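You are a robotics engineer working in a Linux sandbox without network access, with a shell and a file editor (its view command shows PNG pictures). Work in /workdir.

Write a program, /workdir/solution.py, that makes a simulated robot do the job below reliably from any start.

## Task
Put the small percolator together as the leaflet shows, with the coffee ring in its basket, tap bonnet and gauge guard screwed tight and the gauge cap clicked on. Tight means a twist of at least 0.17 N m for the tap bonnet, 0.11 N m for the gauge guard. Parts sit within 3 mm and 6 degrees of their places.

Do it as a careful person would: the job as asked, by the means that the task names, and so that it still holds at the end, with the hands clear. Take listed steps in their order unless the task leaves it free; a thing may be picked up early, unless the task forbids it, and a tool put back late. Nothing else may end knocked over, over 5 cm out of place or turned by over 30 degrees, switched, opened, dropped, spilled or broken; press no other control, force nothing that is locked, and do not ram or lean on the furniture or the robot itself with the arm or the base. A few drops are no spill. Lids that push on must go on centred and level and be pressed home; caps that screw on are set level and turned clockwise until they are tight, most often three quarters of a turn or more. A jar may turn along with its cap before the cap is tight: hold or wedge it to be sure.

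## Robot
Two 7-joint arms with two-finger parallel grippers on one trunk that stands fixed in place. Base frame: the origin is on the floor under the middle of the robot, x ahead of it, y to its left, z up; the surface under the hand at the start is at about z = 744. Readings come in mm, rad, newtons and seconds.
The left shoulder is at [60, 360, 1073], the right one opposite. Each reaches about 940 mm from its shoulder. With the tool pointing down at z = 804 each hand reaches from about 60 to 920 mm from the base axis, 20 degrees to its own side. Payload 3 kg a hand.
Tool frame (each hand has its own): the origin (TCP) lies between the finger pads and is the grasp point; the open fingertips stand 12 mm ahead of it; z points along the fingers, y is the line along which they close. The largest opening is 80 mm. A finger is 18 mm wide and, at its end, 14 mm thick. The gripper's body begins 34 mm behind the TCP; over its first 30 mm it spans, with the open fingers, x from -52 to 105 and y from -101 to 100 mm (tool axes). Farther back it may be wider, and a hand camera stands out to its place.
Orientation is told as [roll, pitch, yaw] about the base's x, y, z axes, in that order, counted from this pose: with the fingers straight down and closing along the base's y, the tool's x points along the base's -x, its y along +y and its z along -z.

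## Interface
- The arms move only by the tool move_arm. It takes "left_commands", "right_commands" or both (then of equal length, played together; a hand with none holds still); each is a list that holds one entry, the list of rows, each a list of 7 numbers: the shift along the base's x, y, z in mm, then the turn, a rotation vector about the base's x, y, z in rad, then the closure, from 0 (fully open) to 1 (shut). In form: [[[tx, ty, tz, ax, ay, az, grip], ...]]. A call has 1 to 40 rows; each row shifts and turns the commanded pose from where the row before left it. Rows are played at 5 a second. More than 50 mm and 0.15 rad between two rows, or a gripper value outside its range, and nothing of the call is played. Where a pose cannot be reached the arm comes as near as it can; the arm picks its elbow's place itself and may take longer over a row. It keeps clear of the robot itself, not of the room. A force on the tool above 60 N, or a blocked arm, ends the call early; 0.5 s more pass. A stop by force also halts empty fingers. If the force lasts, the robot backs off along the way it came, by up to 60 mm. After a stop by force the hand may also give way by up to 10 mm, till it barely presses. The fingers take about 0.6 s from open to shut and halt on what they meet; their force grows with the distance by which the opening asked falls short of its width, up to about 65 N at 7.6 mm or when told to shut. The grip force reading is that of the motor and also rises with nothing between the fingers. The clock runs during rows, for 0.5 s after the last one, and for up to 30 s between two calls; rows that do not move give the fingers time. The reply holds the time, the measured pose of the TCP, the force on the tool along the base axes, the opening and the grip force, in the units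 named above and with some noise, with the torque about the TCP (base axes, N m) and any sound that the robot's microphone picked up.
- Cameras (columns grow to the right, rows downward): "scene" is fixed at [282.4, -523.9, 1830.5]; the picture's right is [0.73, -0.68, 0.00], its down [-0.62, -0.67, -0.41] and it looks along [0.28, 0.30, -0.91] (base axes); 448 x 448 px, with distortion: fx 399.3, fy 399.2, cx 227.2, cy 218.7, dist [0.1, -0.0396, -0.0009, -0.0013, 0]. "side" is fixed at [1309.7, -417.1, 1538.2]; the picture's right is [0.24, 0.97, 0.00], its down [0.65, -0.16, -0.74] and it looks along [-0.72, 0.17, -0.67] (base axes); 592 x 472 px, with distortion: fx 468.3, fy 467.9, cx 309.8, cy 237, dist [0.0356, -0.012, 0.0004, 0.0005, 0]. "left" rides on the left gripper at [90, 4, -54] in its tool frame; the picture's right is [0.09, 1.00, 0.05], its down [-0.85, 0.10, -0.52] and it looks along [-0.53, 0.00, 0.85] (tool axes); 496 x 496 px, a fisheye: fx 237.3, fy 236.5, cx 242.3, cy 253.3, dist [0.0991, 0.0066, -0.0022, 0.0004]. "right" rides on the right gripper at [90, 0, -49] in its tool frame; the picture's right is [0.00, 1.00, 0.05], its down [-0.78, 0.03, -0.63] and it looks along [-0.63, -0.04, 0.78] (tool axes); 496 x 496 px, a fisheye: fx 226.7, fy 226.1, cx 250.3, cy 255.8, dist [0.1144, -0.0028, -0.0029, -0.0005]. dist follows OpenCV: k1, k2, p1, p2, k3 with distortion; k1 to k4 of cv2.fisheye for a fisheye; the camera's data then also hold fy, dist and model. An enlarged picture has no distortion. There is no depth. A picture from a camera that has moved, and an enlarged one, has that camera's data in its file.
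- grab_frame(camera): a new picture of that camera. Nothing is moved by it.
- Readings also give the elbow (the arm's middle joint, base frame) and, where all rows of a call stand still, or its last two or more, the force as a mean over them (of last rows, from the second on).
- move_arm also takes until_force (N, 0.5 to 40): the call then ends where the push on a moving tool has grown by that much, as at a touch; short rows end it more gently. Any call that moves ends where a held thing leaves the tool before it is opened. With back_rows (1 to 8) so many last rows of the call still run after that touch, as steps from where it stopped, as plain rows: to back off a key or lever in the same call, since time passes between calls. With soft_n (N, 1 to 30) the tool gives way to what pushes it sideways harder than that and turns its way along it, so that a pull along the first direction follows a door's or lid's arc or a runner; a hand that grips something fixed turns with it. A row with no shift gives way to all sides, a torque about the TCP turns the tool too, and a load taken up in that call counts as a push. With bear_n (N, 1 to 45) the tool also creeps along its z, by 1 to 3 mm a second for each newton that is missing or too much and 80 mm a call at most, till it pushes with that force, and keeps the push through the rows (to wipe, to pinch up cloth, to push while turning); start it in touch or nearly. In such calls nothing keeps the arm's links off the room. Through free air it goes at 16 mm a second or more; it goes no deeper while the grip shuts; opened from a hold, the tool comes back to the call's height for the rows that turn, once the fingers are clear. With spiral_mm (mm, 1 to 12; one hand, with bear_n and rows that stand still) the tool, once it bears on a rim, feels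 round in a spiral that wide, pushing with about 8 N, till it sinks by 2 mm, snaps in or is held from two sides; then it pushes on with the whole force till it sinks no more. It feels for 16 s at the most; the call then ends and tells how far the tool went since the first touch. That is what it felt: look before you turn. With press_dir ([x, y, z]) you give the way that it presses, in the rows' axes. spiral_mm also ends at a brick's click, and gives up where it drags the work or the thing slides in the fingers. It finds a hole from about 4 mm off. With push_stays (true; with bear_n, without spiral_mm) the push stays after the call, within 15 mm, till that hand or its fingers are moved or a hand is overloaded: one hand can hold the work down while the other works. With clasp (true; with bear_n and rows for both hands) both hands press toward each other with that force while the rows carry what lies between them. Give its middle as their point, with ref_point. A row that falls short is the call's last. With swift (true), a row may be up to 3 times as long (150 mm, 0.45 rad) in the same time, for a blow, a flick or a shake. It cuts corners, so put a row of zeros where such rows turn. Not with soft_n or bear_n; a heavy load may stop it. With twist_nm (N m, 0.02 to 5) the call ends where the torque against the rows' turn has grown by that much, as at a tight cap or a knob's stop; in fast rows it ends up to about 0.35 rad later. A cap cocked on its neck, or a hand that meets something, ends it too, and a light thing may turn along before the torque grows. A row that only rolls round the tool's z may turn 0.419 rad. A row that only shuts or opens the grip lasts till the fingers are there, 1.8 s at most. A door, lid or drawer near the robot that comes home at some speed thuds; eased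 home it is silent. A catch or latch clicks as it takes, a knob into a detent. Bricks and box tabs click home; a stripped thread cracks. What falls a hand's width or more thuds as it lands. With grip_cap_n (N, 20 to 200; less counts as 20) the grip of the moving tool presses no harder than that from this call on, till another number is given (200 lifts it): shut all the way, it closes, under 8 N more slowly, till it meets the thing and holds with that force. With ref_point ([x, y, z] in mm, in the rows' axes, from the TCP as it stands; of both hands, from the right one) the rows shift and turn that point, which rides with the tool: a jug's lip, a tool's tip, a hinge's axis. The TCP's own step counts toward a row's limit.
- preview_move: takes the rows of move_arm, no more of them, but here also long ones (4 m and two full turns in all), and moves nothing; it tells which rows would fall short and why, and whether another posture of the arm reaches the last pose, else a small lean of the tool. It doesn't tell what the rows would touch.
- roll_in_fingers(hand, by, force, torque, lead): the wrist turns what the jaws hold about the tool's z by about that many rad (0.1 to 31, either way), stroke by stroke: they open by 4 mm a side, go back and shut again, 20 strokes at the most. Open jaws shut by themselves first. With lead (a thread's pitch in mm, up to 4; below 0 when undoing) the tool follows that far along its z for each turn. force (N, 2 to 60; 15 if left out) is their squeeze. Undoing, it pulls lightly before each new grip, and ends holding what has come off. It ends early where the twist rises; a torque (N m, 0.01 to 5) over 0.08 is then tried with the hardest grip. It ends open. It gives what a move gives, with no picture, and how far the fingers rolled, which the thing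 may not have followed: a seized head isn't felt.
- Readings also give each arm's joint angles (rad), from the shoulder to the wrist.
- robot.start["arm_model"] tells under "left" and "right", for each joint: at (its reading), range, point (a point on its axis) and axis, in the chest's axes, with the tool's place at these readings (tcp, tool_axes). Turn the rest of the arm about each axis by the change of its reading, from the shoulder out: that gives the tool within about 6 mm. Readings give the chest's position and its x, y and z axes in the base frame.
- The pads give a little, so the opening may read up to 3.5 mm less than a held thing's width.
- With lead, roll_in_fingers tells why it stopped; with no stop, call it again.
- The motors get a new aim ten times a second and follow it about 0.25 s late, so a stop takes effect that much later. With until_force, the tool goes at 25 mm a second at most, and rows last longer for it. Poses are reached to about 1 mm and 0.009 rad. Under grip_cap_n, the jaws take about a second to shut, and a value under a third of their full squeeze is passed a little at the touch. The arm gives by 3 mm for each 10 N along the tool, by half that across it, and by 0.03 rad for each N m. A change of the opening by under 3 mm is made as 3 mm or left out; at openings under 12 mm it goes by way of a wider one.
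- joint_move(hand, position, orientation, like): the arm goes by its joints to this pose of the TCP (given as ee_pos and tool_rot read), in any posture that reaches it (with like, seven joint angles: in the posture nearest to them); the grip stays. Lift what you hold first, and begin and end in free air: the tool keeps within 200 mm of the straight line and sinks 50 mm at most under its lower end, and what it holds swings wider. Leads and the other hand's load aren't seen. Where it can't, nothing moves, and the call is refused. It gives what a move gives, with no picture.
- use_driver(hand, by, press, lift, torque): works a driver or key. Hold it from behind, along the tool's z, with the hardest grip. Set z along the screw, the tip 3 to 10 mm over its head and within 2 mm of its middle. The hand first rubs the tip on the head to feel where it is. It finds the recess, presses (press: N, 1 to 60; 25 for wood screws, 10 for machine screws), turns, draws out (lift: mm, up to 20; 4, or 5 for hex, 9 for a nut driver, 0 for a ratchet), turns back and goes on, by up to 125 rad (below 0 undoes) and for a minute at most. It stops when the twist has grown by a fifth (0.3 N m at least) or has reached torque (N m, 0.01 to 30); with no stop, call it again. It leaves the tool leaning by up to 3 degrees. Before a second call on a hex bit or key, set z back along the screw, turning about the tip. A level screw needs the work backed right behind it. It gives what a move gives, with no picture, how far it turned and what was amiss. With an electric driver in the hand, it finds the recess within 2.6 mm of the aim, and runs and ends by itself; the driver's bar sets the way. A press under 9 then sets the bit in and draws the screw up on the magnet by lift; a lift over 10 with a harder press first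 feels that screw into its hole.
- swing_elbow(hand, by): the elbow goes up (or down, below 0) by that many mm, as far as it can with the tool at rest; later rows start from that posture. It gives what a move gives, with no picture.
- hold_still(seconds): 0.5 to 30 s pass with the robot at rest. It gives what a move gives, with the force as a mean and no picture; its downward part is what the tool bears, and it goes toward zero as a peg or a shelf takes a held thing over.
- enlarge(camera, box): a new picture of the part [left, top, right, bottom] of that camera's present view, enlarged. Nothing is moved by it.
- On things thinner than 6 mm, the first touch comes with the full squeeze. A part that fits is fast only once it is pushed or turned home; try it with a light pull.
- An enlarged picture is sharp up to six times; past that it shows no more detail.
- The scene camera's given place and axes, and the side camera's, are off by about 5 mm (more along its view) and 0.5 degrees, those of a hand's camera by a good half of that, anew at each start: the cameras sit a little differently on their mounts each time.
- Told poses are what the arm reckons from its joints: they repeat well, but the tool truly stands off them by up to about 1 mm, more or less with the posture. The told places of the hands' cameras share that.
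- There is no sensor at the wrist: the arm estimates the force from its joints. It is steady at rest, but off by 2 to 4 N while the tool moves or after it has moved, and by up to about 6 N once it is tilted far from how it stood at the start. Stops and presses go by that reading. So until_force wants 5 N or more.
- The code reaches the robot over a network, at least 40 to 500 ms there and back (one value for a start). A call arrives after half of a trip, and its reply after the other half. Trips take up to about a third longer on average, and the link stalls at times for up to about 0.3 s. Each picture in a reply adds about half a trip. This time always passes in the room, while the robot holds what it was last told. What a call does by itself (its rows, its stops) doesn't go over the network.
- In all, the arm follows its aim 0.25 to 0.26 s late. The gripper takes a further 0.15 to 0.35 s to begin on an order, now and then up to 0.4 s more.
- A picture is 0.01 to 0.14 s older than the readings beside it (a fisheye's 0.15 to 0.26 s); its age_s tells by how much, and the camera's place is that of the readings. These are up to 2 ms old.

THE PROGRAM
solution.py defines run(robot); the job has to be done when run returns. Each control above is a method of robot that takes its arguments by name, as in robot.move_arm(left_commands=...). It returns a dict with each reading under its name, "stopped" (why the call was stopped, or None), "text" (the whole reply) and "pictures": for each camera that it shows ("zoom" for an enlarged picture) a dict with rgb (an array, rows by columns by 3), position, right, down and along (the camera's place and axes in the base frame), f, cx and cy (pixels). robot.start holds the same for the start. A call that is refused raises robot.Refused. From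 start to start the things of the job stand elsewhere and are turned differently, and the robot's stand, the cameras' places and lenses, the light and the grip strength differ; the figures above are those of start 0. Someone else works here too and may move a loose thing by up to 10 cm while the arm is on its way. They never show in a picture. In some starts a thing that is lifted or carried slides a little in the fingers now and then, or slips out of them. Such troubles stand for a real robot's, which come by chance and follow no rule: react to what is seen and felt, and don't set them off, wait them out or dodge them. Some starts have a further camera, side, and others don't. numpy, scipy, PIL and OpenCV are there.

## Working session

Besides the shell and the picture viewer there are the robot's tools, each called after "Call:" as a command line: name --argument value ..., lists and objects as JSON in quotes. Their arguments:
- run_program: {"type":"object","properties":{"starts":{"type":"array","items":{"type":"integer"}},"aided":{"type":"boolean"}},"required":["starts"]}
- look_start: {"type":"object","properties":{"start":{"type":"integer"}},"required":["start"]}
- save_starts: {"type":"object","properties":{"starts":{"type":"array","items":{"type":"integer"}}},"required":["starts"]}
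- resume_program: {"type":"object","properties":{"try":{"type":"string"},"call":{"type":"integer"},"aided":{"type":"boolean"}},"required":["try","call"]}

Start 0 reads:
time: 0.0
left_ee_pos: [603.2, 145.9, 1044.0]
left_tool_rot: [0.0, 0.0, -0.002]
left_ft_force: [0.0, 0.0, 0.0]
left_ft_torque: [0.0, 0.0, 0.0]
left_finger_gap: 80.0
left_grasp_force: 0.0
left_joint angles: [0.309, 0.133, 0.068, 1.972, -0.01, 1.038, 0.382]
left_elbow: [176.0, 317.0, 1375.1]
right_ee_pos: [548.8, -399.1, 1028.3]
right_tool_rot: [0.0, 0.0, -0.002]
right_ft_force: [0.0, 0.0, 0.0]
right_ft_torque: [0.0, 0.0, 0.0]
right_finger_gap: 80.0
right_grasp_force: 0.1
right_joint angles: [-0.094, -0.12, 0.014, 2.327, 0.002, 0.935, -0.08]
right_elbow: [103.9, -363.1, 1397.2]
chest position: [0.3, 0.2, 1072.9]
chest axes: [[1.0, -0.0003, 0.0], [0.0003, 1.0, 0.0], [0.0, 0.0, 1.0]]
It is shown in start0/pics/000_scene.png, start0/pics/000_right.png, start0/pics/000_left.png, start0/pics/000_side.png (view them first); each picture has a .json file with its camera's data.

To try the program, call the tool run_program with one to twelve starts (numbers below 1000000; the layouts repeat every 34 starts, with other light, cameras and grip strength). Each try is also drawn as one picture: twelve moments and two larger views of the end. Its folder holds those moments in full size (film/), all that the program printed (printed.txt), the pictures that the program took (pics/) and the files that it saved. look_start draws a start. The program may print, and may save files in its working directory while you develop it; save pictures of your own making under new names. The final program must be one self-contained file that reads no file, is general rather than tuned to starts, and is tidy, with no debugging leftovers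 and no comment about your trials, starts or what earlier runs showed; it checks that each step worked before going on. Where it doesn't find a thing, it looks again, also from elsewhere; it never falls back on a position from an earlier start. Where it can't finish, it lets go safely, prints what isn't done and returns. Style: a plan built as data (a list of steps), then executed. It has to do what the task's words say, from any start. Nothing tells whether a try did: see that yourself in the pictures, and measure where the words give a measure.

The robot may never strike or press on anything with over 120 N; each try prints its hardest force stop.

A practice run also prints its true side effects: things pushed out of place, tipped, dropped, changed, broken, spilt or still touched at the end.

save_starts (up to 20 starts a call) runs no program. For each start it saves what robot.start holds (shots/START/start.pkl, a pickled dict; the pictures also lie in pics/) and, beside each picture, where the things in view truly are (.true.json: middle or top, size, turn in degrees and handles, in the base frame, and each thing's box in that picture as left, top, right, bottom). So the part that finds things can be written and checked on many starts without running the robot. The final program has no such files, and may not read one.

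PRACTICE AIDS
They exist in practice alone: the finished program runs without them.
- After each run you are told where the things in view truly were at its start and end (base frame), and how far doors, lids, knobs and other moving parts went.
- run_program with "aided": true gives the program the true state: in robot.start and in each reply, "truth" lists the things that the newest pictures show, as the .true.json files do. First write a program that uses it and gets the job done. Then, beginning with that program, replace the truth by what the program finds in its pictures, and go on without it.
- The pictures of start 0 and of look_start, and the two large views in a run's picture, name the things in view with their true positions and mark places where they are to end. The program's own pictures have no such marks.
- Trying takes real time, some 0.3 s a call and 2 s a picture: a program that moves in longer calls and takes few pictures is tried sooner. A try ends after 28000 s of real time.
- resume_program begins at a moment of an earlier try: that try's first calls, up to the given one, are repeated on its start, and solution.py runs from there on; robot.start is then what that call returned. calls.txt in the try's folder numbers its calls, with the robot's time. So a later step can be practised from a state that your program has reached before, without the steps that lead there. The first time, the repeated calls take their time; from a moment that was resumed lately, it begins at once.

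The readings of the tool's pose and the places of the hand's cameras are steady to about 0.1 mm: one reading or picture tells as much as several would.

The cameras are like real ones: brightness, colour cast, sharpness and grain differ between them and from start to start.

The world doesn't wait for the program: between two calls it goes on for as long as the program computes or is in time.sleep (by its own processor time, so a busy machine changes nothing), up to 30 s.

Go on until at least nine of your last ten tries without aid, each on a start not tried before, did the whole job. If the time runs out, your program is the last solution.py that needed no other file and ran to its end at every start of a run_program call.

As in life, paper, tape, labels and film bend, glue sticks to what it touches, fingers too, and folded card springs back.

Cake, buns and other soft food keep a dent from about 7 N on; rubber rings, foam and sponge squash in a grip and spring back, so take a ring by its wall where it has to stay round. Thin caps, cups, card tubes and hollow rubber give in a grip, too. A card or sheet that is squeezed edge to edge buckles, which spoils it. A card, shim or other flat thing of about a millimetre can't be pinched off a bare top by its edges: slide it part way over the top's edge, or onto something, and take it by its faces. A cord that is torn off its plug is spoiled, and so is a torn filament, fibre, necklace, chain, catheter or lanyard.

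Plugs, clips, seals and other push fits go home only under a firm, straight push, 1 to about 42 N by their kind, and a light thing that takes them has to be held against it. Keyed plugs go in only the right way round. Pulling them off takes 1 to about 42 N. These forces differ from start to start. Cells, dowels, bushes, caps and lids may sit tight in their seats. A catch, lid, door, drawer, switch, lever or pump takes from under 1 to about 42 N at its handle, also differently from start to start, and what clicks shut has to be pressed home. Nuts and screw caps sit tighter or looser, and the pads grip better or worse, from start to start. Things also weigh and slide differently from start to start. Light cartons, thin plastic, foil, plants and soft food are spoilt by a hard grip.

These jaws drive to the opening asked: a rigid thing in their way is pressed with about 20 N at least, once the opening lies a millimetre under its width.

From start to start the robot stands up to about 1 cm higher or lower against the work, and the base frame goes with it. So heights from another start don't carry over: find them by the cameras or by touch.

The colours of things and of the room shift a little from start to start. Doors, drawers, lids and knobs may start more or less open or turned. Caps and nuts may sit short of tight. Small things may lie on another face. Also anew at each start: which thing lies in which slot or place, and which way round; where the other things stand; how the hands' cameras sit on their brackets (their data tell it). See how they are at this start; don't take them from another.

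```bash
cd /workdir; ls -laR . | head -60; for f in start0/pics/*.json; do echo $f; cat $f; echo; done; nproc; free -g; python3 -c "import numpy, scipy, cv2, PIL; print(numpy.__version__, scipy.__version__, cv2.__version__, PIL.__version__)"
```

```text
.:
total 16
drwxr-xr-x  4 agent agent 4096 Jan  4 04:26 .
drwxr-xr-x 22 root  root  4096 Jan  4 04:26 ..
drwxr-xr-x  2 agent agent 4096 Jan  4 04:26 pics
drwxr-xr-x  3 agent agent 4096 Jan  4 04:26 start0

./pics:
total 8
drwxr-xr-x 2 agent agent 4096 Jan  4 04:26 .
drwxr-xr-x 4 agent agent 4096 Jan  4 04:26 ..

./start0:
total 12
drwxr-xr-x 3 agent agent 4096 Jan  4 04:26 .
drwxr-xr-x 4 agent agent 4096 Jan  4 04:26 ..
drwxr-xr-x 2 agent agent 4096 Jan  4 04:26 pics

./start0/pics:
total 1468
drwxr-xr-x 2 agent agent   4096 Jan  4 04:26 .
drwxr-xr-x 3 agent agent   4096 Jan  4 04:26 ..
-rw-r--r-- 1 agent agent    271 Jan  1  1970 000_left.json
-rw-r--r-- 1 agent agent 374712 Jan  1  1970 000_left.png
-rw-r--r-- 1 agent agent    275 Jan  1  1970 000_right.json
-rw-r--r-- 1 agent agent 344463 Jan  1  1970 000_right.png
-rw-r--r-- 1 agent agent    272 Jan  1  1970 000_scene.json
-rw-r--r-- 1 agent agent 341964 Jan  1  1970 000_scene.png
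-rw-r--r-- 1 agent agent    274 Jan  1  1970 000_side.json
-rw-r--r-- 1 agent agent 409478 Jan  1  1970 000_side.png
start0/pics/000_left.json
{"position": [513.5, 149.2, 1098.1], "right": [-0.0847, 0.9952, -0.0485], "down": [0.8458, 0.0975, 0.5246], "along": [0.5268, 0.0034, -0.85], "f": 237.3, "cx": 242.3, "cy": 253.3, "fy": 236.5, "dist": [0.0991, 0.0066, -0.0022, 0.0004], "model": "fisheye", "age_s": 0.208}
start0/pics/000_right.json
{"position": [458.9, -399.5, 1078.4], "right": [0.0053, 0.9985, -0.0547], "down": [0.7785, 0.0303, 0.627], "along": [0.6277, -0.0459, -0.7771], "f": 226.7, "cx": 250.3, "cy": 255.8, "fy": 226.1, "dist": [0.1144, -0.0028, -0.0029, -0.0005], "model": "fisheye", "age_s": 0.191}
start0/pics/000_scene.json
{"position": [282.4, -523.9, 1830.5], "right": [0.7333, -0.68, 0.0], "down": [-0.6208, -0.6695, -0.4078], "along": [0.2773, 0.2991, -0.9131], "f": 399.3, "cx": 227.2, "cy": 218.7, "fy": 399.2, "dist": [0.1, -0.0396, -0.0009, -0.0013, 0], "model": "radial", "age_s": 0.109}
start0/pics/000_side.json
{"position": [1309.7, -417.1, 1538.2], "right": [0.2354, 0.9719, 0.0], "down": [0.6544, -0.1585, -0.7393], "along": [-0.7185, 0.1741, -0.6734], "f": 468.3, "cx": 309.8, "cy": 237.0, "fy": 467.9, "dist": [0.0356, -0.012, 0.0004, 0.0005, 0], "model": "radial", "age_s": 0.086}
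2
               total        used        free      shared  buff/cache   available
Mem:               3           0           3           0           0           3
Swap:              0           0           0
2.3.5 1.16.1 4.12.0 12.3.0
```

View /workdir/start0/pics/000_scene.png

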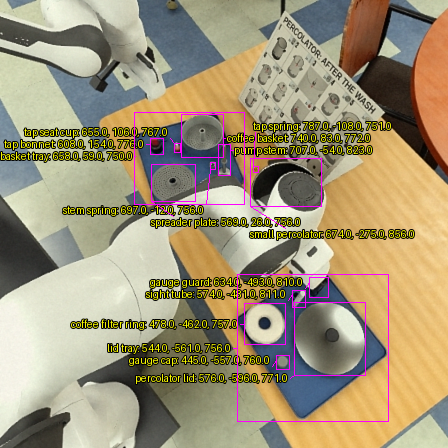

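View /workdir/start0/pics/000_right.png

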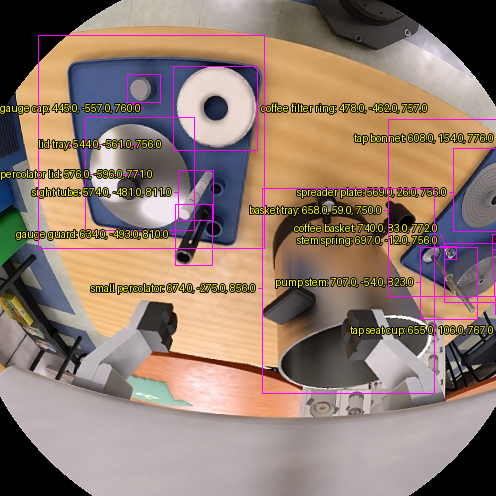

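View /workdir/start0/pics/000_left.png

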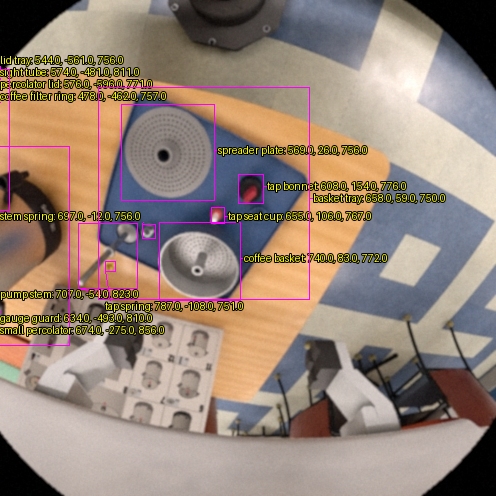

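View /workdir/start0/pics/000_side.png

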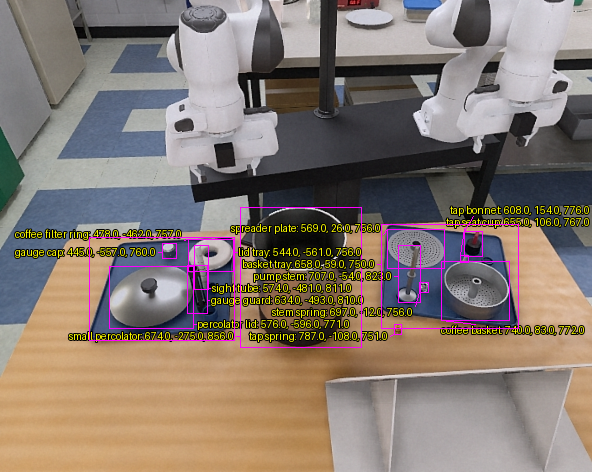

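Call:
save_starts --starts '[0,1,2,3,4,5,6,7,8,9,10,11,12,13,14,15,16,17,18,19]'

```text
shots/0: start.pkl, pics/000_scene.true.json, pics/000_right.true.json, pics/000_left.true.json, pics/000_side.true.json
shots/1: start.pkl, pics/000_scene.true.json, pics/000_right.true.json, pics/000_left.true.json, pics/000_side.true.json
shots/2: start.pkl, pics/000_scene.true.json, pics/000_right.true.json, pics/000_left.true.json, pics/000_side.true.json
shots/3: start.pkl, pics/000_scene.true.json, pics/000_right.true.json, pics/000_left.true.json, pics/000_side.true.json
shots/4: start.pkl, pics/000_scene.true.json, pics/000_right.true.json, pics/000_left.true.json, pics/000_side.true.json
shots/5: start.pkl, pics/000_scene.true.json, pics/000_right.true.json, pics/000_left.true.json, pics/000_side.true.json
shots/6: start.pkl, pics/000_scene.true.json, pics/000_right.true.json, pics/000_left.true.json, pics/000_side.true.json
shots/7: start.pkl, pics/000_scene.true.json, pics/000_right.true.json, pics/000_left.true.json, pics/000_side.true.json
shots/8: start.pkl, pics/000_scene.true.json, pics/000_right.true.json, pics/000_left.true.json, pics/000_side.true.json
shots/9: start.pkl, pics/000_scene.true.json, pics/000_right.true.json, pics/000_left.true.json, pics/000_side.true.json
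shots/10: start.pkl, pics/000_scene.true.json, pics/000_right.true.json, pics/000_left.true.json, pics/000_side.true.json
shots/11: start.pkl, pics/000_scene.true.json, pics/000_right.true.json, pics/000_left.true.json, pics/000_side.true.json
shots/12: start.pkl, pics/000_scene.true.json, pics/000_right.true.json, pics/000_left.true.json, pics/000_side.true.json
shots/13: start.pkl, pics/000_scene.true.json, pics/000_right.true.json, pics/000_left.true.json, pics/000_side.true.json
shots/14: start.pkl, pics/000_scene.true.json, pics/000_right.true.json, pics/000_left.true.json, pics/000_side.true.json
shots/15: start.pkl, pics/000_scene.true.json, pics/000_right.true.json, pics/000_left.true.json, pics/000_side.true.json
shots/16: start.pkl, pics/000_scene.true.json, pics/000_right.true.json, pics/000_left.true.json, pics/000_side.true.json
shots/17: start.pkl, pics/000_scene.true.json, pics/000_right.true.json, pics/000_left.true.json, pics/000_side.true.json
shots/18: start.pkl, pics/000_scene.true.json, pics/000_right.true.json, pics/000_left.true.json, pics/000_side.true.json
shots/19: start.pkl, pics/000_scene.true.json, pics/000_right.true.json, pics/000_left.true.json, pics/000_side.true.json
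```

```bash
cd /workdir; ls -R shots | head -40; cat shots/0/pics/*scene*.true.json 2>/dev/null | head -100
```

```text
shots:
0
1
10
11
12
13
14
15
16
17
18
19
2
3
4
5
6
7
8
9

shots/0:
pics
start.pkl

shots/0/pics:
000_left.json
000_left.png
000_left.true.json
000_right.json
000_right.png
000_right.true.json
000_scene.json
000_scene.png
000_scene.true.json
000_side.json
000_side.png
000_side.true.json

{"time_s": 0.0, "things": [{"name": "pump stem", "centre": [707.0, -54.0, 823.0], "size": [38.0, 38.0, 150.0], "yaw": 0.0, "tilt": 0, "foot_top_z": [748.0, 898.0], "box": [218, 144, 230, 175]}, {"name": "stem spring", "centre": [697.0, -12.0, 756.0], "size": [19.0, 19.0, 16.0], "yaw": 19.0, "tilt": 0, "foot_top_z": [748.0, 764.0], "box": [210, 162, 215, 169]}, {"name": "coffee basket", "centre": [740.0, 83.0, 772.0], "size": [132.0, 132.0, 49.0], "yaw": 133.0, "tilt": 0, "foot_top_z": [748.0, 797.0], "box": [181, 114, 223, 157]}, {"name": "coffee filter ring", "centre": [478.0, -462.0, 757.0], "size": [100.0, 100.0, 18.0], "yaw": 56.0, "tilt": 0, "foot_top_z": [748.0, 766.0], "box": [244, 303, 285, 344]}, {"name": "spreader plate", "centre": [569.0, 26.0, 756.0], "size": [136.0, 136.0, 16.0], "yaw": 33.0, "tilt": 0, "foot_top_z": [748.0, 764.0], "box": [151, 164, 195, 201]}, {"name": "percolator lid", "centre": [576.0, -596.0, 771.0], "size": [176.0, 176.0, 47.0], "yaw": 109.0, "tilt": 0, "foot_top_z": [748.0, 795.0], "box": [294, 302, 365, 375]}, {"name": "tap seat cup", "centre": [655.0, 106.0, 767.0], "size": [18.0, 18.0, 38.0], "yaw": -18.0, "tilt": 0, "foot_top_z": [748.0, 786.0], "box": [174, 143, 180, 152]}, {"name": "tap spring", "centre": [787.0, -108.0, 751.0], "size": [16.0, 16.0, 14.0], "yaw": -56.0, "tilt": 0, "foot_top_z": [744.0, 758.0], "box": [253, 166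, 258, 172]}, {"name": "sight tube", "centre": [574.0, -481.0, 811.0], "size": [13.0, 13.0, 127.0], "yaw": -112.0, "tilt": 0, "foot_top_z": [748.0, 875.0], "box": [292, 290, 305, 307]}, {"name": "tap bonnet", "centre": [608.0, 154.0, 776.0], "size": [36.0, 36.0, 56.0], "yaw": 142.0, "tilt": 0, "foot_top_z": [748.0, 804.0], "box": [150, 138, 163, 154]}, {"name": "gauge guard", "centre": [634.0, -493.0, 810.0], "size": [22.0, 22.0, 125.0], "yaw": -133.0, "tilt": 0, "foot_top_z": [748.0, 873.0], "box": [309, 277, 328, 297]}, {"name": "gauge cap", "centre": [445.0, -557.0, 760.0], "size": [30.0, 30.0, 24.0], "yaw": -169.0, "tilt": 0, "foot_top_z": [748.0, 772.0], "box": [276, 355, 289, 369]}, {"name": "small percolator", "centre": [674.0, -275.0, 856.0], "size": [224.0, 231.0, 225.0], "yaw": -126.0, "tilt": 0, "foot_top_z": [744.0, 969.0], "box": [250, 158, 321, 206]}, {"name": "basket tray", "centre": [658.0, 59.0, 750.0], "size": [280.0, 280.0, 12.0], "yaw": -113.0, "tilt": 0, "foot_top_z": [744.0, 756.0], "box": [134, 112, 244, 204]}, {"name": "lid tray", "centre": [544.0, -561.0, 756.0], "size": [280.0, 280.0, 24.0], "yaw": -99.0, "tilt": 0, "foot_top_z": [744.0, 768.0], "box": [237, 274, 388, 421]}]}
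```

```bash
cd /workdir; cat > t1.py <<'E'
import pickle, json, glob, numpy as np
s=pickle.load(open('shots/0/start.pkl','rb'))
for k,v in s.items():
    if k=='pictures':
        for c,p in v.items(): print(c,{a:(b if a!='rgb' else b.shape) for a,b in p.items()})
    else: print(k, v)
for i in range(20):
    s=pickle.load(open(f'shots/{i}/start.pkl','rb'))
    T={}
    for f in glob.glob(f'shots/{i}/pics/*.true.json'):
        for t in json.load(open(f))['things']: T[t['name']]=t
    print('---',i,list(s['pictures']), s['left_ee_pos'], s['right_ee_pos'])
    for n in sorted(T):
        t=T[n]; print('  ',n,t['centre'],t['size'],t['yaw'],t['tilt'],t['foot_top_z'], {k:v for k,v in t.items() if k not in('name','centre','size','yaw','tilt','foot_top_z','box')} or '')
E
python3 t1.py | head -150
```

```text
stopped None
text time: 0.0
left_ee_pos: [603.2, 145.9, 1044.0]
left_tool_rot: [0.0, 0.0, -0.002]
left_ft_force: [0.0, 0.0, 0.0]
left_ft_torque: [0.0, 0.0, 0.0]
left_finger_gap: 80.0
left_grasp_force: 0.0
left_joint angles: [0.309, 0.133, 0.068, 1.972, -0.01, 1.038, 0.382]
left_elbow: [176.0, 317.0, 1375.1]
right_ee_pos: [548.8, -399.1, 1028.3]
right_tool_rot: [0.0, 0.0, -0.002]
right_ft_force: [0.0, 0.0, 0.0]
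right_ft_torque: [0.0, 0.0, 0.0]
right_finger_gap: 80.0
right_grasp_force: 0.1
right_joint angles: [-0.094, -0.12, 0.014, 2.327, 0.002, 0.935, -0.08]
right_elbow: [103.9, -363.1, 1397.2]
chest position: [0.3, 0.2, 1072.9]
chest axes: [[1.0, -0.0003, 0.0], [0.0003, 1.0, 0.0], [0.0, 0.0, 1.0]]
time 0.0
left_ee_pos [603.2, 145.9, 1044.0]
left_tool_rot [0.0, 0.0, -0.002]
left_ft_force [0.0, 0.0, 0.0]
left_ft_torque [0.0, 0.0, 0.0]
left_finger_gap 80.0
left_grasp_force 0.0
left_joint angles [0.309, 0.133, 0.068, 1.972, -0.01, 1.038, 0.382]
left_elbow [176.0, 317.0, 1375.1]
right_ee_pos [548.8, -399.1, 1028.3]
right_tool_rot [0.0, 0.0, -0.002]
right_ft_force [0.0, 0.0, 0.0]
right_ft_torque [0.0, 0.0, 0.0]
right_finger_gap 80.0
right_grasp_force 0.1
right_joint angles [-0.094, -0.12, 0.014, 2.327, 0.002, 0.935, -0.08]
right_elbow [103.9, -363.1, 1397.2]
chest position [0.3, 0.2, 1072.9]
chest axes [[1.0, -0.0003, 0.0], [0.0003, 1.0, 0.0], [0.0, 0.0, 1.0]]
scene {'position': array([ 282.4, -523.9, 1830.5]), 'right': array([ 0.7333, -0.68  ,  0.    ]), 'down': array([-0.6208, -0.6695, -0.4078]), 'along': array([ 0.2773,  0.2991, -0.9131]), 'f': 399.3, 'cx': 227.2, 'cy': 218.7, 'fy': 399.2, 'dist': array([ 0.1   , -0.0396, -0.0009, -0.0013,  0.    ]), 'model': 'radial', 'age_s': 0.109, 'rgb': (448, 448, 3)}
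right {'position': array([ 458.9, -399.5, 1078.4]), 'right': array([ 0.0053,  0.9985, -0.0547]), 'down': array([0.7785, 0.0303, 0.627 ]), 'along': array([ 0.6277, -0.0459, -0.7771]), 'f': 226.7, 'cx': 250.3, 'cy': 255.8, 'fy': 226.1, 'dist': array([ 0.1144, -0.0028, -0.0029, -0.0005]), 'model': 'fisheye', 'age_s': 0.191, 'rgb': (496, 496, 3)}
left {'position': array([ 513.5,  149.2, 1098.1]), 'right': array([-0.0847,  0.9952, -0.0485]), 'down': array([0.8458, 0.0975, 0.5246]), 'along': array([ 0.5268,  0.0034, -0.85  ]), 'f': 237.3, 'cx': 242.3, 'cy': 253.3, 'fy': 236.5, 'dist': array([ 0.0991,  0.0066, -0.0022,  0.0004]), 'model': 'fisheye', 'age_s': 0.208, 'rgb': (496, 496, 3)}
side {'position': array([1309.7, -417.1, 1538.2]), 'right': array([0.2354, 0.9719, 0.    ]), 'down': array([ 0.6544, -0.1585, -0.7393]), 'along': array([-0.7185,  0.1741, -0.6734]), 'f': 468.3, 'cx': 309.8, 'cy': 237.0, 'fy': 467.9, 'dist': array([ 0.0356, -0.012 ,  0.0004,  0.0005,  0.    ]), 'model': 'radial', 'age_s': 0.086, 'rgb': (472, 592, 3)}
arm_model {'left': {'at': [0.30875, 0.13195, 0.06894, 1.9724, -0.011, 1.03812, 0.38188], 'range': [[-2.86234, 2.86234], [-1.72788, 1.72788], [-2.86234, 2.86234], [0.10472, 3.03687], [-2.86234, 2.86234], [-0.57596, 3.12414], [-3.64774, 2.07694]], 'point': [[60.0, 360.0, 0.0], [60.0, 360.0, 0.0], [99.6, 347.4, 313.3], [175.6, 317.2, 302.4], [521.6, 178.9, 178.3], [521.6, 178.9, 178.3], [603.2, 146.1, 71.2]], 'axis': [[0.0, 0.0, -1.0], [0.3039, 0.9527, 0.0], [-0.1253, 0.04, -0.9913], [0.3682, 0.9297, -0.0091], [-0.799, 0.3214, 0.5083], [0.3734, 0.9277, 0.0004], [0.0004, -0.0006, 1.0]], 'slides': [False, False, False, False, False, False, False], 'tcp': [603.2, 146.2, -28.8], 'tool_axes': [[-1.0, 0.0008, 0.0004], [0.0008, 1.0, 0.0006], [-0.0004, 0.0006,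 -1.0]]}, 'right': {'at': [-0.09407, -0.12008, 0.01449, 2.326, 0.00175, 0.93532, -0.08011], 'range': [[-2.86234, 2.86234], [-1.72788, 1.72788], [-2.86234, 2.86234], [0.10472, 3.03687], [-2.86234, 2.86234], [-0.57596, 3.12414], [-3.64774, 2.07694]], 'point': [[60.0, -360.0, 0.0], [60.0, -360.0, 0.0], [22.3, -356.4, 313.7], [104.0, -363.0, 323.6], [460.9, -391.8, 162.2], [460.9, -391.8, 162.2], [548.6, -398.9, 55.2]], 'axis': [[0.0, 0.0, 1.0], [0.094, 0.9956, 0.0], [-0.1192, 0.0113, 0.9928], [0.0798, 0.9968, -0.0017], [0.8023, -0.0652, -0.5933], [0.0808, 0.9967, -0.0003], [0.0003, -0.0003, -1.0]], 'slides': [False, False, False, False, False, False, False], 'tcp': [548.7, -399.0, -44.8], 'tool_axes': [[-1.0, 0.0008, -0.0003], [0.0008, 1.0, -0.0003], [0.0003, -0.0003, -1.0]]}}
--- 0 ['scene', 'right', 'left', 'side'] [603.2, 145.9, 1044.0] [548.8, -399.1, 1028.3]
   basket tray [658.0, 59.0, 750.0] [280.0, 280.0, 12.0] -113.0 0 [744.0, 756.0] 
   coffee basket [740.0, 83.0, 772.0] [132.0, 132.0, 49.0] 133.0 0 [748.0, 797.0] 
   coffee filter ring [478.0, -462.0, 757.0] [100.0, 100.0, 18.0] 56.0 0 [748.0, 766.0] 
   gauge cap [445.0, -557.0, 760.0] [30.0, 30.0, 24.0] -169.0 0 [748.0, 772.0] 
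   gauge guard [634.0, -493.0, 810.0] [22.0, 22.0, 125.0] -133.0 0 [748.0, 873.0] 
   lid tray [544.0, -561.0, 756.0] [280.0, 280.0, 24.0] -99.0 0 [744.0, 768.0] 
   percolator lid [576.0, -596.0, 771.0] [176.0, 176.0, 47.0] 109.0 0 [748.0, 795.0] 
   pump stem [707.0, -54.0, 823.0] [38.0, 38.0, 150.0] 0.0 0 [748.0, 898.0] 
   sight tube [574.0, -481.0, 811.0] [13.0, 13.0, 127.0] -112.0 0 [748.0, 875.0] 
   small percolator [674.0, -275.0, 856.0] [224.0, 231.0, 225.0] -126.0 0 [744.0, 969.0] 
   spreader plate [569.0, 26.0, 756.0] [136.0, 136.0, 16.0] 33.0 0 [748.0, 764.0] 
   stem spring [697.0, -12.0, 756.0] [19.0, 19.0, 16.0] 19.0 0 [748.0, 764.0] 
   tap bonnet [608.0, 154.0, 776.0] [36.0, 36.0, 56.0] 142.0 0 [748.0, 804.0] 
   tap seat cup [655.0, 106.0, 767.0] [18.0, 18.0, 38.0] -18.0 0 [748.0, 786.0] 
   tap spring [787.0, -108.0, 751.0] [16.0, 16.0, 14.0] -56.0 0 [744.0, 758.0] 
--- 1 ['scene', 'right', 'left', 'side'] [534.9, 288.4, 1098.9] [611.0, -297.5, 1109.0]
   basket tray [676.0, 177.0, 741.0] [280.0, 280.0, 12.0] -105.0 0 [735.0, 747.0] 
   coffee basket [755.0, 207.0, 763.0] [132.0, 132.0, 49.0] -119.0 0 [739.0, 788.0] 
   coffee filter ring [512.0, -327.0, 748.0] [100.0, 100.0, 18.0] -25.0 0 [739.0, 757.0] 
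   gauge cap [438.0, -393.0, 751.0] [30.0, 30.0, 24.0] 28.0 0 [739.0, 763.0] 
   gauge guard [673.0, -358.0, 801.0] [22.0, 22.0, 125.0] 170.0 0 [739.0, 864.0] 
   lid tray [547.0, -421.0, 747.0] [280.0, 280.0, 24.0] -108.0 0 [735.0, 759.0] 
   percolator lid [574.0, -486.0, 762.0] [176.0, 176.0, 47.0] -84.0 0 [739.0, 786.0] 
   pump stem [741.0, 71.0, 814.0] [38.0, 38.0, 150.0] -160.0 0 [739.0, 889.0] 
   sight tube [606.0, -336.0, 802.0] [13.0, 13.0, 127.0] -15.0 0 [739.0, 866.0] 
   small percolator [675.0, -131.0, 847.0] [224.0, 231.0, 225.0] -54.0 0 [735.0, 960.0] 
   spreader plate [606.0, 147.0, 747.0] [136.0, 136.0, 16.0] 80.0 0 [739.0, 755.0] 
   stem spring [679.0, 72.0, 747.0] [19.0, 19.0, 16.0] -55.0 0 [739.0, 755.0] 
   tap bonnet [604.0, 253.0, 767.0] [36.0, 36.0, 56.0] 100.0 0 [739.0, 795.0] 
   tap seat cup [642.0, 242.0, 758.0] [18.0, 18.0, 38.0] -108.0 0 [739.0, 777.0] 
   tap spring [669.0, 344.0, 742.0] [16.0, 16.0, 14.0] 4.0 0 [735.0, 749.0] 
--- 2 ['scene', 'right', 'left', 'side'] [518.7, 459.4, 1020.0] [624.8, 24.1, 1043.3]
   basket tray [605.0, 375.0, 741.0] [280.0, 280.0, 12.0] -58.0 0 [735.0, 747.0] 
   coffee basket [634.0, 459.0, 764.0] [132.0, 132.0, 49.0] 100.0 0 [739.0, 788.0] 
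   coffee filter ring [657.0, -127.0, 748.0] [100.0, 100.0, 18.0] -145.0 0 [739.0, 757.0] 
   gauge cap [622.0, -253.0, 751.0] [30.0, 30.0, 24.0] -85.0 0 [739.0, 763.0] 
   gauge guard [830.0, -77.0, 802.0] [22.0, 22.0, 125.0] 168.0 0 [739.0, 864.0] 
   lid tray [738.0, -185.0, 747.0] [280.0, 280.0, 24.0] -85.0 0 [735.0, 759.0] 
   percolator lid [779.0, -212.0, 763.0] [176.0, 176.0, 47.0] -64.0 0 [739.0, 786.0] 
   pump stem [726.0, 351.0, 814.0] [38.0, 38.0, 150.0] -11.0 0 [739.0, 889.0] 
   sight tube [761.0, -104.0, 803.0] [13.0, 13.0, 127.0] 63.0 0 [739.0, 866.0] 
   small percolator [736.0, 107.0, 848.0] [224.0, 231.0, 225.0] -81.0 0 [735.0, 960.0] 
   spreader plate [577.0, 293.0, 747.0] [136.0, 136.0, 16.0] -1.0 0 [739.0, 755.0] 
   stem spring [667.0, 313.0, 747.0] [19.0, 19.0, 16.0] 69.0 0 [739.0, 755.0] 
   tap bonnet [478.0, 372.0, 767.0] [36.0, 36.0, 56.0] 90.0 0 [739.0, 795.0] 
   tap seat cup [484.0, 444.0, 758.0] [18.0, 18.0, 38.0] 75.0 0 [739.0, 777.0] 
   tap spring [657.0, 360.0, 746.0] [16.0, 16.0, 14.0] 168.0 0 [739.0, 753.0] 
--- 3 ['scene', 'right', 'left', 'side'] [425.8, 565.7, 1091.9] [520.1, -316.7, 1136.2]
   coffee basket [764.0, 81.0, 775.0] [132.0, 132.0, 49.0] 74.0 0 [750.0, 799.0] 
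   coffee filter ring [470.0, -515.0, 759.0] [100.0, 100.0, 18.0] -71.0 0 [750.0, 768.0] 
   gauge cap [436.0, -620.0, 762.0] [30.0, 30.0, 24.0] 159.0 0 [750.0, 774.0] 
   gauge guard [635.0, -499.0, 813.0] [22.0, 22.0, 125.0] 27.0 0 [750.0, 875.0] 
   percolator lid [593.0, -635.0, 774.0] [176.0, 176.0, 47.0] 8.0 0 [750.0, 797.0] 
   pump stem [757.0, -78.0, 825.0] [38.0, 38.0, 150.0] -53.0 0 [750.0, 900.0] 
   sight tube [570.0, -493.0, 814.0] [13.0, 13.0, 127.0] 68.0 0 [750.0, 877.0] 
   small percolator [652.0, -276.0, 859.0] [224.0, 231.0, 225.0] -140.0 0 [746.0, 971.0] 
   spreader plate [629.0, -21.0, 758.0] [136.0, 136.0, 16.0] -154.0 0 [750.0, 766.0] 
   stem spring [772.0, 166.0, 754.0] [19.0, 19.0, 16.0] 102.0 0 [746.0, 762.0] 
   tap bonnet [644.0, 105.0, 767.0] [36.0, 36.0, 56.0] -46.0 93 [743.0, 790.0] 
   tap seat cup [721.0, -2.0, 769.0] [18.0, 18.0, 38.0] -137.0 0 [750.0, 788.0] 
   tap spring [684.0, -94.0, 757.0] [16.0, 16.0, 14.0] 94.0 0 [750.0, 764.0] 
--- 4 ['scene', 'right', 'left', 'side'] [537.0, 247.4, 1086.8] [599.2, -225.0, 1044.9]
   basket tray [614.0, 137.0, 755.0] [280.0, 280.0, 12.0] -91.0 0 [749.0, 761.0] 
   coffee basket [676.0, 194.0, 777.0] [132.0, 132.0, 49.0] -53.0 0 [753.0, 802.0] 
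   coffee filter ring [588.0, -414.0, 762.0] [100.0, 100.0, 18.0] -168.0 0 [753.0, 771.0] 
   gauge cap [622.0, -518.0, 765.0] [30.0, 30.0, 24.0] -149.0 0 [753.0, 777.0] 
   gauge guard [753.0, -326.0, 815.0] [22.0, 22.0, 125.0] -152.0 0 [753.0, 878.0] 
   lid tray [691.0, -453.0, 761.0] [280.0, 280.0, 24.0] -71.0 0 [749.0, 773.0] 
   percolator lid [739.0, -463.0, 776.0] [176.0, 176.0, 47.0] -83.0 0 [753.0, 800.0] 
   pump stem [672.0, 83.0, 828.0] [38.0, 38.0, 150.0] 34.0 0 [753.0, 903.0] 
   sight tube [697.0, -326.0, 816.0] [13.0, 13.0, 127.0] -166.0 0 [753.0, 880.0] 
   small percolator [731.0, -143.0, 861.0] [224.0, 231.0, 225.0] -32.0 0 [749.0, 974.0] 
   spreader plate [558.0, 83.0, 761.0] [136.0, 136.0, 16.0] 76.0 0 [753.0, 769.0] 
   stem spring [641.0, 52.0, 761.0] [19.0, 19.0, 16.0] 168.0 0 [753.0, 769.0] 
   tap bonnet [563.0, 199.0, 769.0] [36.0, 36.0, 56.0] 151.0 103 [745.0, 793.0] 
   tap seat cup [640.0, 304.0, 768.0] [18.0, 18.0, 38.0] 22.0 0 [749.0, 787.0] 
   tap spring [776.0, 118.0, 756.0] [16.0, 16.0, 14.0] -148.0 0 [749.0, 763.0] 
--- 5 ['scene', 'right', 'left', 'side'] [541.7, 218.9, 1044.9] [621.2, -277.1, 1064.3]
   basket tray [628.0, 153.0, 736.0] [280.0, 280.0, 12.0] -91.0 0 [730.0, 742.0] 
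   coffee basket [689.0, 202.0, 759.0] [132.0, 132.0, 49.0] -142.0 0 [734.0, 783.0] 
   coffee filter ring [495.0, -335.0, 743.0] [100.0, 100.0, 18.0] 62.0 0 [734.0, 752.0] 
   gauge cap [415.0, -443.0, 746.0] [30.0, 30.0, 24.0] 103.0 0 [734.0, 758.0] 
   gauge guard [677.0, -369.0, 797.0] [22.0, 22.0, 125.0] 144.0 0 [734.0, 859.0] 
   lid tray [546.0, -421.0, 742.0] [280.0, 280.0, 24.0] -113.0 0 [730.0, 754.0] 
   percolator lid [550.0, -474.0, 758.0] [176.0, 176.0, 47.0] -40.0 0 [734.0, 781.0] 
   pump stem [678.0, 51.0, 809.0] [38.0, 38.0, 150.0] 94.0 0 [734.0, 884.0] 
   sight tube [614.0, -358.0, 798.0] [13.0, 13.0, 127.0] 1.0 0 [734.0, 861.0] 
   small percolator [597.0, -101.0, 843.0] [224.0, 231.0, 225.0] -135.0 0 [730.0, 955.0] 
   spreader plate [576.0, 109.0, 742.0] [136.0, 136.0, 16.0] 118.0 0 [734.0, 750.0] 
   stem spring [503.0, 267.0, 742.0] [19.0, 19.0, 16.0] -36.0 0 [734.0, 750.0] 
   tap bonnet [529.0, 240.0, 762.0] [36.0, 36.0, 56.0] 129.0 0 [734.0, 790.0] 
   tap seat cup [576.0, 319.0, 750.0] [18.0, 18.0, 38.0] -140.0 0 [731.0, 769.0] 
   tap spring [751.0, 127.0, 741.0] [16.0, 16.0, 14.0] -129.0 0 [734.0, 748.0] 
--- 6 ['scene', 'right', 'left', 'side'] [563.6, 302.1, 1129.8] [634.1, -208.7, 1049.3]
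   basket tray [432.0, 212.0, 754.0] [280.0, 280.0, 12.0] -100.0 0 [748.0, 760.0] 
   coffee basket [489.0, 268.0, 777.0] [132.0, 132.0, 49.0] -168.0 0 [752.0, 801.0] 
   coffee filter ring [344.0, -341.0, 761.0] [100.0, 100.0, 18.0] -111.0 0 [752.0, 770.0] 
   gauge cap [302.0, -492.0, 764.0] [30.0, 30.0, 24.0] -35.0 0 [752.0, 776.0] 
   gauge guard [547.0, -291.0, 815.0] [22.0, 22.0, 125.0] 180.0 0 [752.0, 877.0] 
   lid tray [423.0, -403.0, 760.0] [280.0, 280.0, 24.0] -96.0 0 [748.0, 772.0] 
   percolator leaflet [792.0, 211.0, 881.0] [420.0, 193.0, 265.0] -95.0 0 [748.0, 1014.0] 
   percolator lid [472.0, -430.0, 776.0] [176.0, 176.0, 47.0] -118.0 0 [752.0, 799.0] 
   pump stem [507.0, 113.0, 827.0] [38.0, 38.0, 150.0] -102.0 0 [752.0, 902.0] 
   sight tube [445.0, -294.0, 816.0] [13.0, 13.0, 127.0] 22.0 0 [752.0, 879.0] 
   small percolator [536.0, -104.0, 861.0] [224.0, 231.0, 225.0] -115.0 0 [748.0, 973.0] Traceback (most recent call last):
  File "/workdir/t1.py", line 14, in <module>
    t=T[n]; print('  ',n,t['centre'],t['size'],t['yaw'],t['tilt'],t['foot_top_z'], {k:v for k,v in t.items() if k not in('name','centre','size','yaw','tilt','foot_top_z','box')} or '')
            ~~~~~^^^^^^^^^^^^^^^^^^^^^^^^^^^^^^^^^^^^^^^^^^^^^^^^^^^^^^^^^^^^^^^^^^^^^^^^^^^^^^^^^^^^^^^^^^^^^^^^^^^^^^^^^^^^^^^^^^^^^^^^^^^^^^^^^^^^^^^^^^^^^^^^^^^^^^^^^^^^^^^^^^^^^^^
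BrokenPipeError: [Errno 32] Broken pipe
```

```bash
cd /workdir; cat > mont.py <<'E'
import sys, cv2, numpy as np
def mont(files, out, cols, size=None):
    ims=[cv2.imread(f) if isinstance(f,str) else f for f in files]
    if size is None: size=(max(i.shape[1] for i in ims), max(i.shape[0] for i in ims))
    o=[]
    for i in ims:
        s=min(size[0]/i.shape[1], size[1]/i.shape[0])
        j=cv2.resize(i,(int(i.shape[1]*s),int(i.shape[0]*s)),interpolation=cv2.INTER_AREA if s<1 else cv2.INTER_CUBIC) if s!=1 else i
        c=np.zeros((size[1],size[0],3),np.uint8); c[:j.shape[0],:j.shape[1]]=j; o.append(c)
    while len(o)%cols: o.append(np.zeros_like(o[0]))
    cv2.imwrite(out,np.vstack([np.hstack(o[r:r+cols]) for r in range(0,len(o),cols)]))
if __name__=='__main__':
    mont(sys.argv[3:],sys.argv[1],int(sys.argv[2]))
E
mkdir -p v; python3 mont.py v/m.png 4 shots/{0,1,2,3,4,5,6,7,8,9,10,11}/pics/000_scene.png
```

```text
(no output)
```

View /workdir/v/m.png

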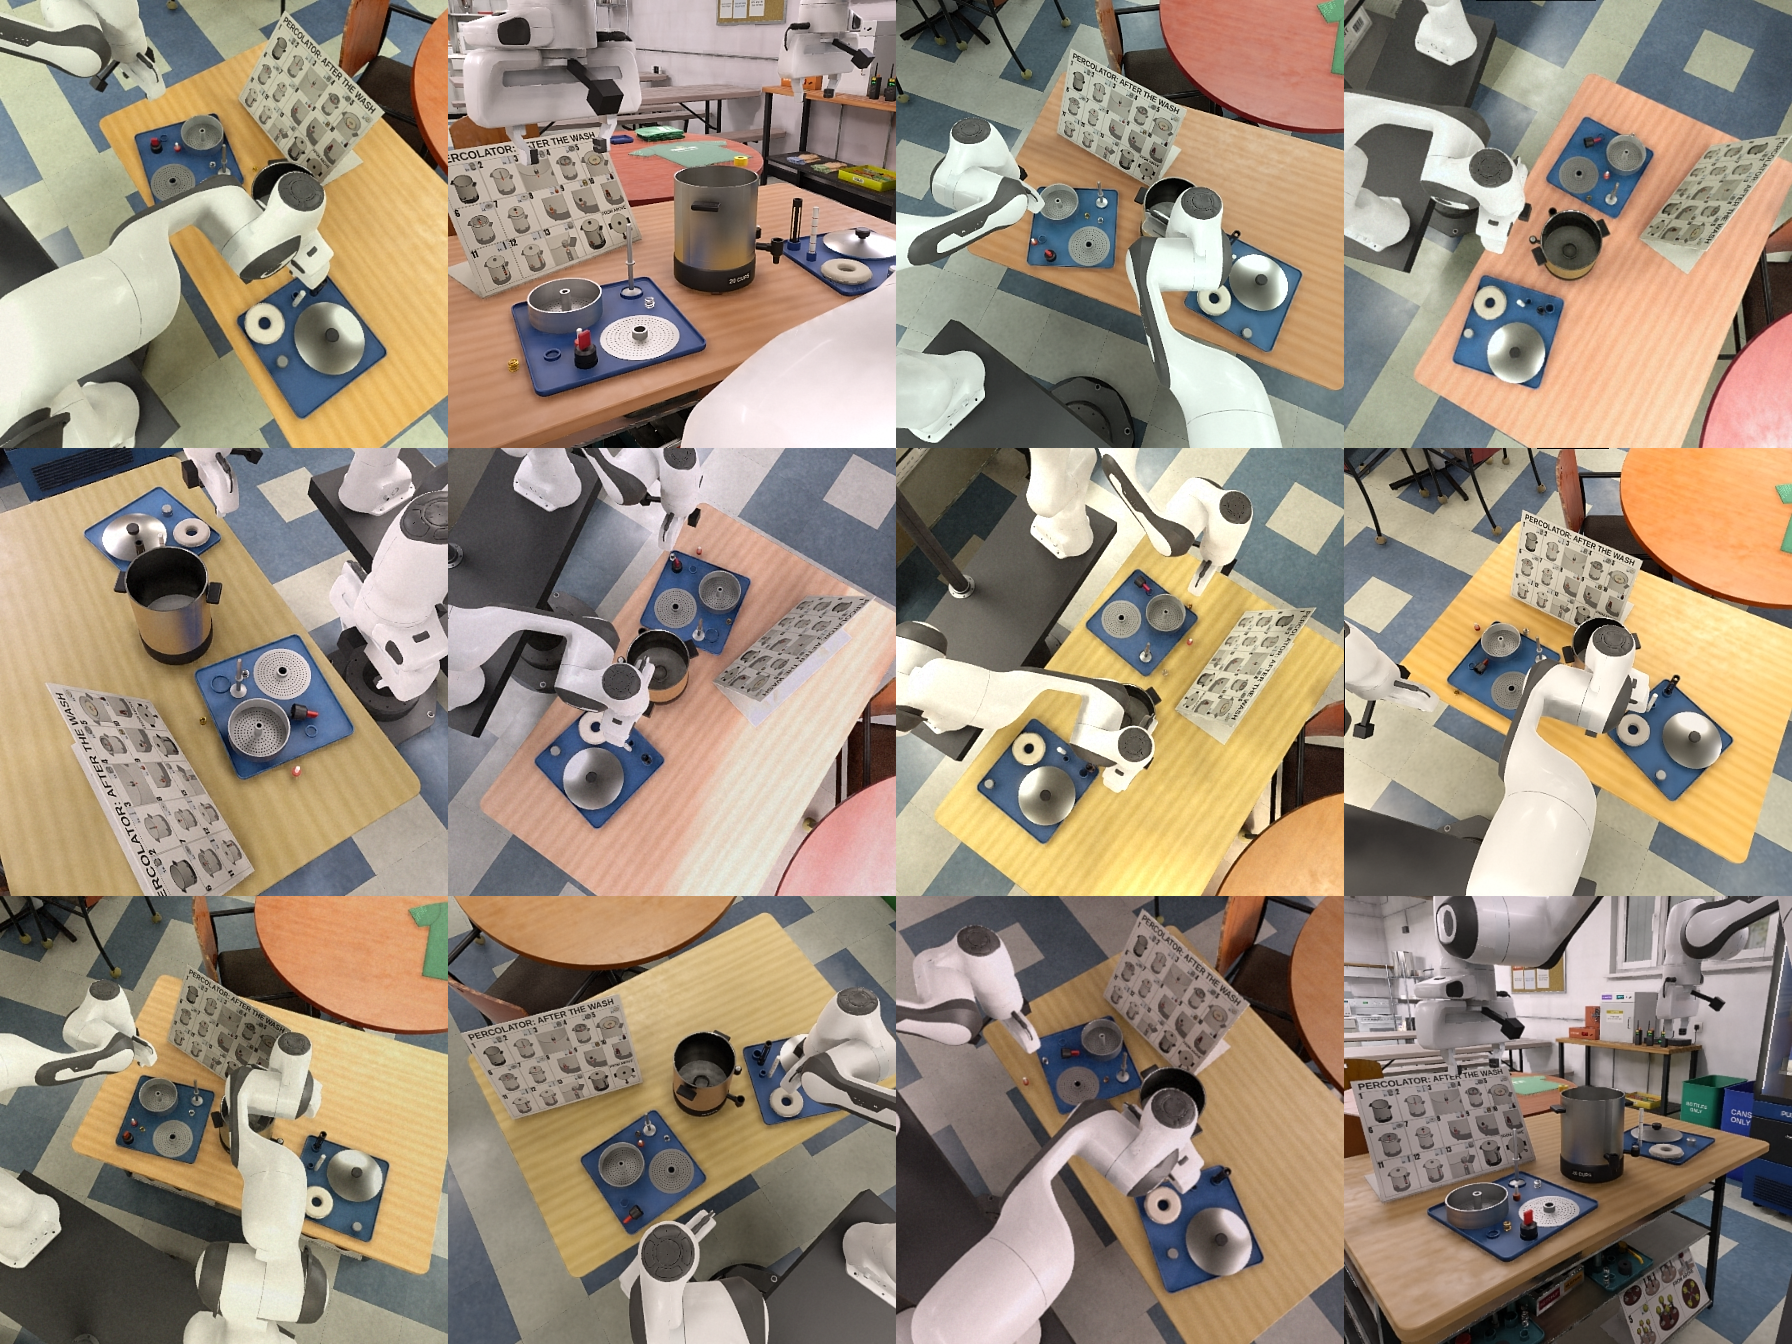

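Call:
save_starts --starts '[20,21,22,23,24,25,26,27,28,29,30,31,32,33]'

```text
shots/20: start.pkl, pics/000_scene.true.json, pics/000_right.true.json, pics/000_left.true.json, pics/000_side.true.json
shots/21: start.pkl, pics/000_scene.true.json, pics/000_right.true.json, pics/000_left.true.json, pics/000_side.true.json
shots/22: start.pkl, pics/000_scene.true.json, pics/000_right.true.json, pics/000_left.true.json, pics/000_side.true.json
shots/23: start.pkl, pics/000_scene.true.json, pics/000_right.true.json, pics/000_left.true.json, pics/000_side.true.json
shots/24: start.pkl, pics/000_scene.true.json, pics/000_right.true.json, pics/000_left.true.json, pics/000_side.true.json
shots/25: start.pkl, pics/000_scene.true.json, pics/000_right.true.json, pics/000_left.true.json, pics/000_side.true.json
shots/26: start.pkl, pics/000_scene.true.json, pics/000_right.true.json, pics/000_left.true.json, pics/000_side.true.json
shots/27: start.pkl, pics/000_scene.true.json, pics/000_right.true.json, pics/000_left.true.json, pics/000_side.true.json
shots/28: start.pkl, pics/000_scene.true.json, pics/000_right.true.json, pics/000_left.true.json, pics/000_side.true.json
shots/29: start.pkl, pics/000_scene.true.json, pics/000_right.true.json, pics/000_left.true.json, pics/000_side.true.json
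shots/30: start.pkl, pics/000_scene.true.json, pics/000_right.true.json, pics/000_left.true.json, pics/000_side.true.json
shots/31: start.pkl, pics/000_scene.true.json, pics/000_right.true.json, pics/000_left.true.json, pics/000_side.true.json
shots/32: start.pkl, pics/000_scene.true.json, pics/000_right.true.json, pics/000_left.true.json, pics/000_side.true.json
shots/33: start.pkl, pics/000_scene.true.json, pics/000_right.true.json, pics/000_left.true.json, pics/000_side.true.json
```

```bash
cd /workdir; cat > solution.py <<'E'
import numpy as np, cv2
def save(n,p): cv2.imwrite(n+'.png', p['rgb'][:,:,::-1])
def run(robot):
    print(dir(robot))
    r=robot.enlarge(camera='scene', box=[0,120,200,320]); save('a0',r['pictures']['zoom']); print(r['text']); print({k:v for k,v in r['pictures']['zoom'].items() if k!='rgb'}, r['pictures']['zoom']['rgb'].shape)
    for i,(x,y) in enumerate([(0,130),(60,130),(120,120),(0,190),(60,190),(120,180),(0,230),(60,225),(120,205)]):
        r=robot.enlarge(camera='scene', box=[x,y,x+75,y+75]); save('b%d'%i,r['pictures']['zoom'])
    print(robot.start.get('truth'))
E
```

```text
(no output)
```

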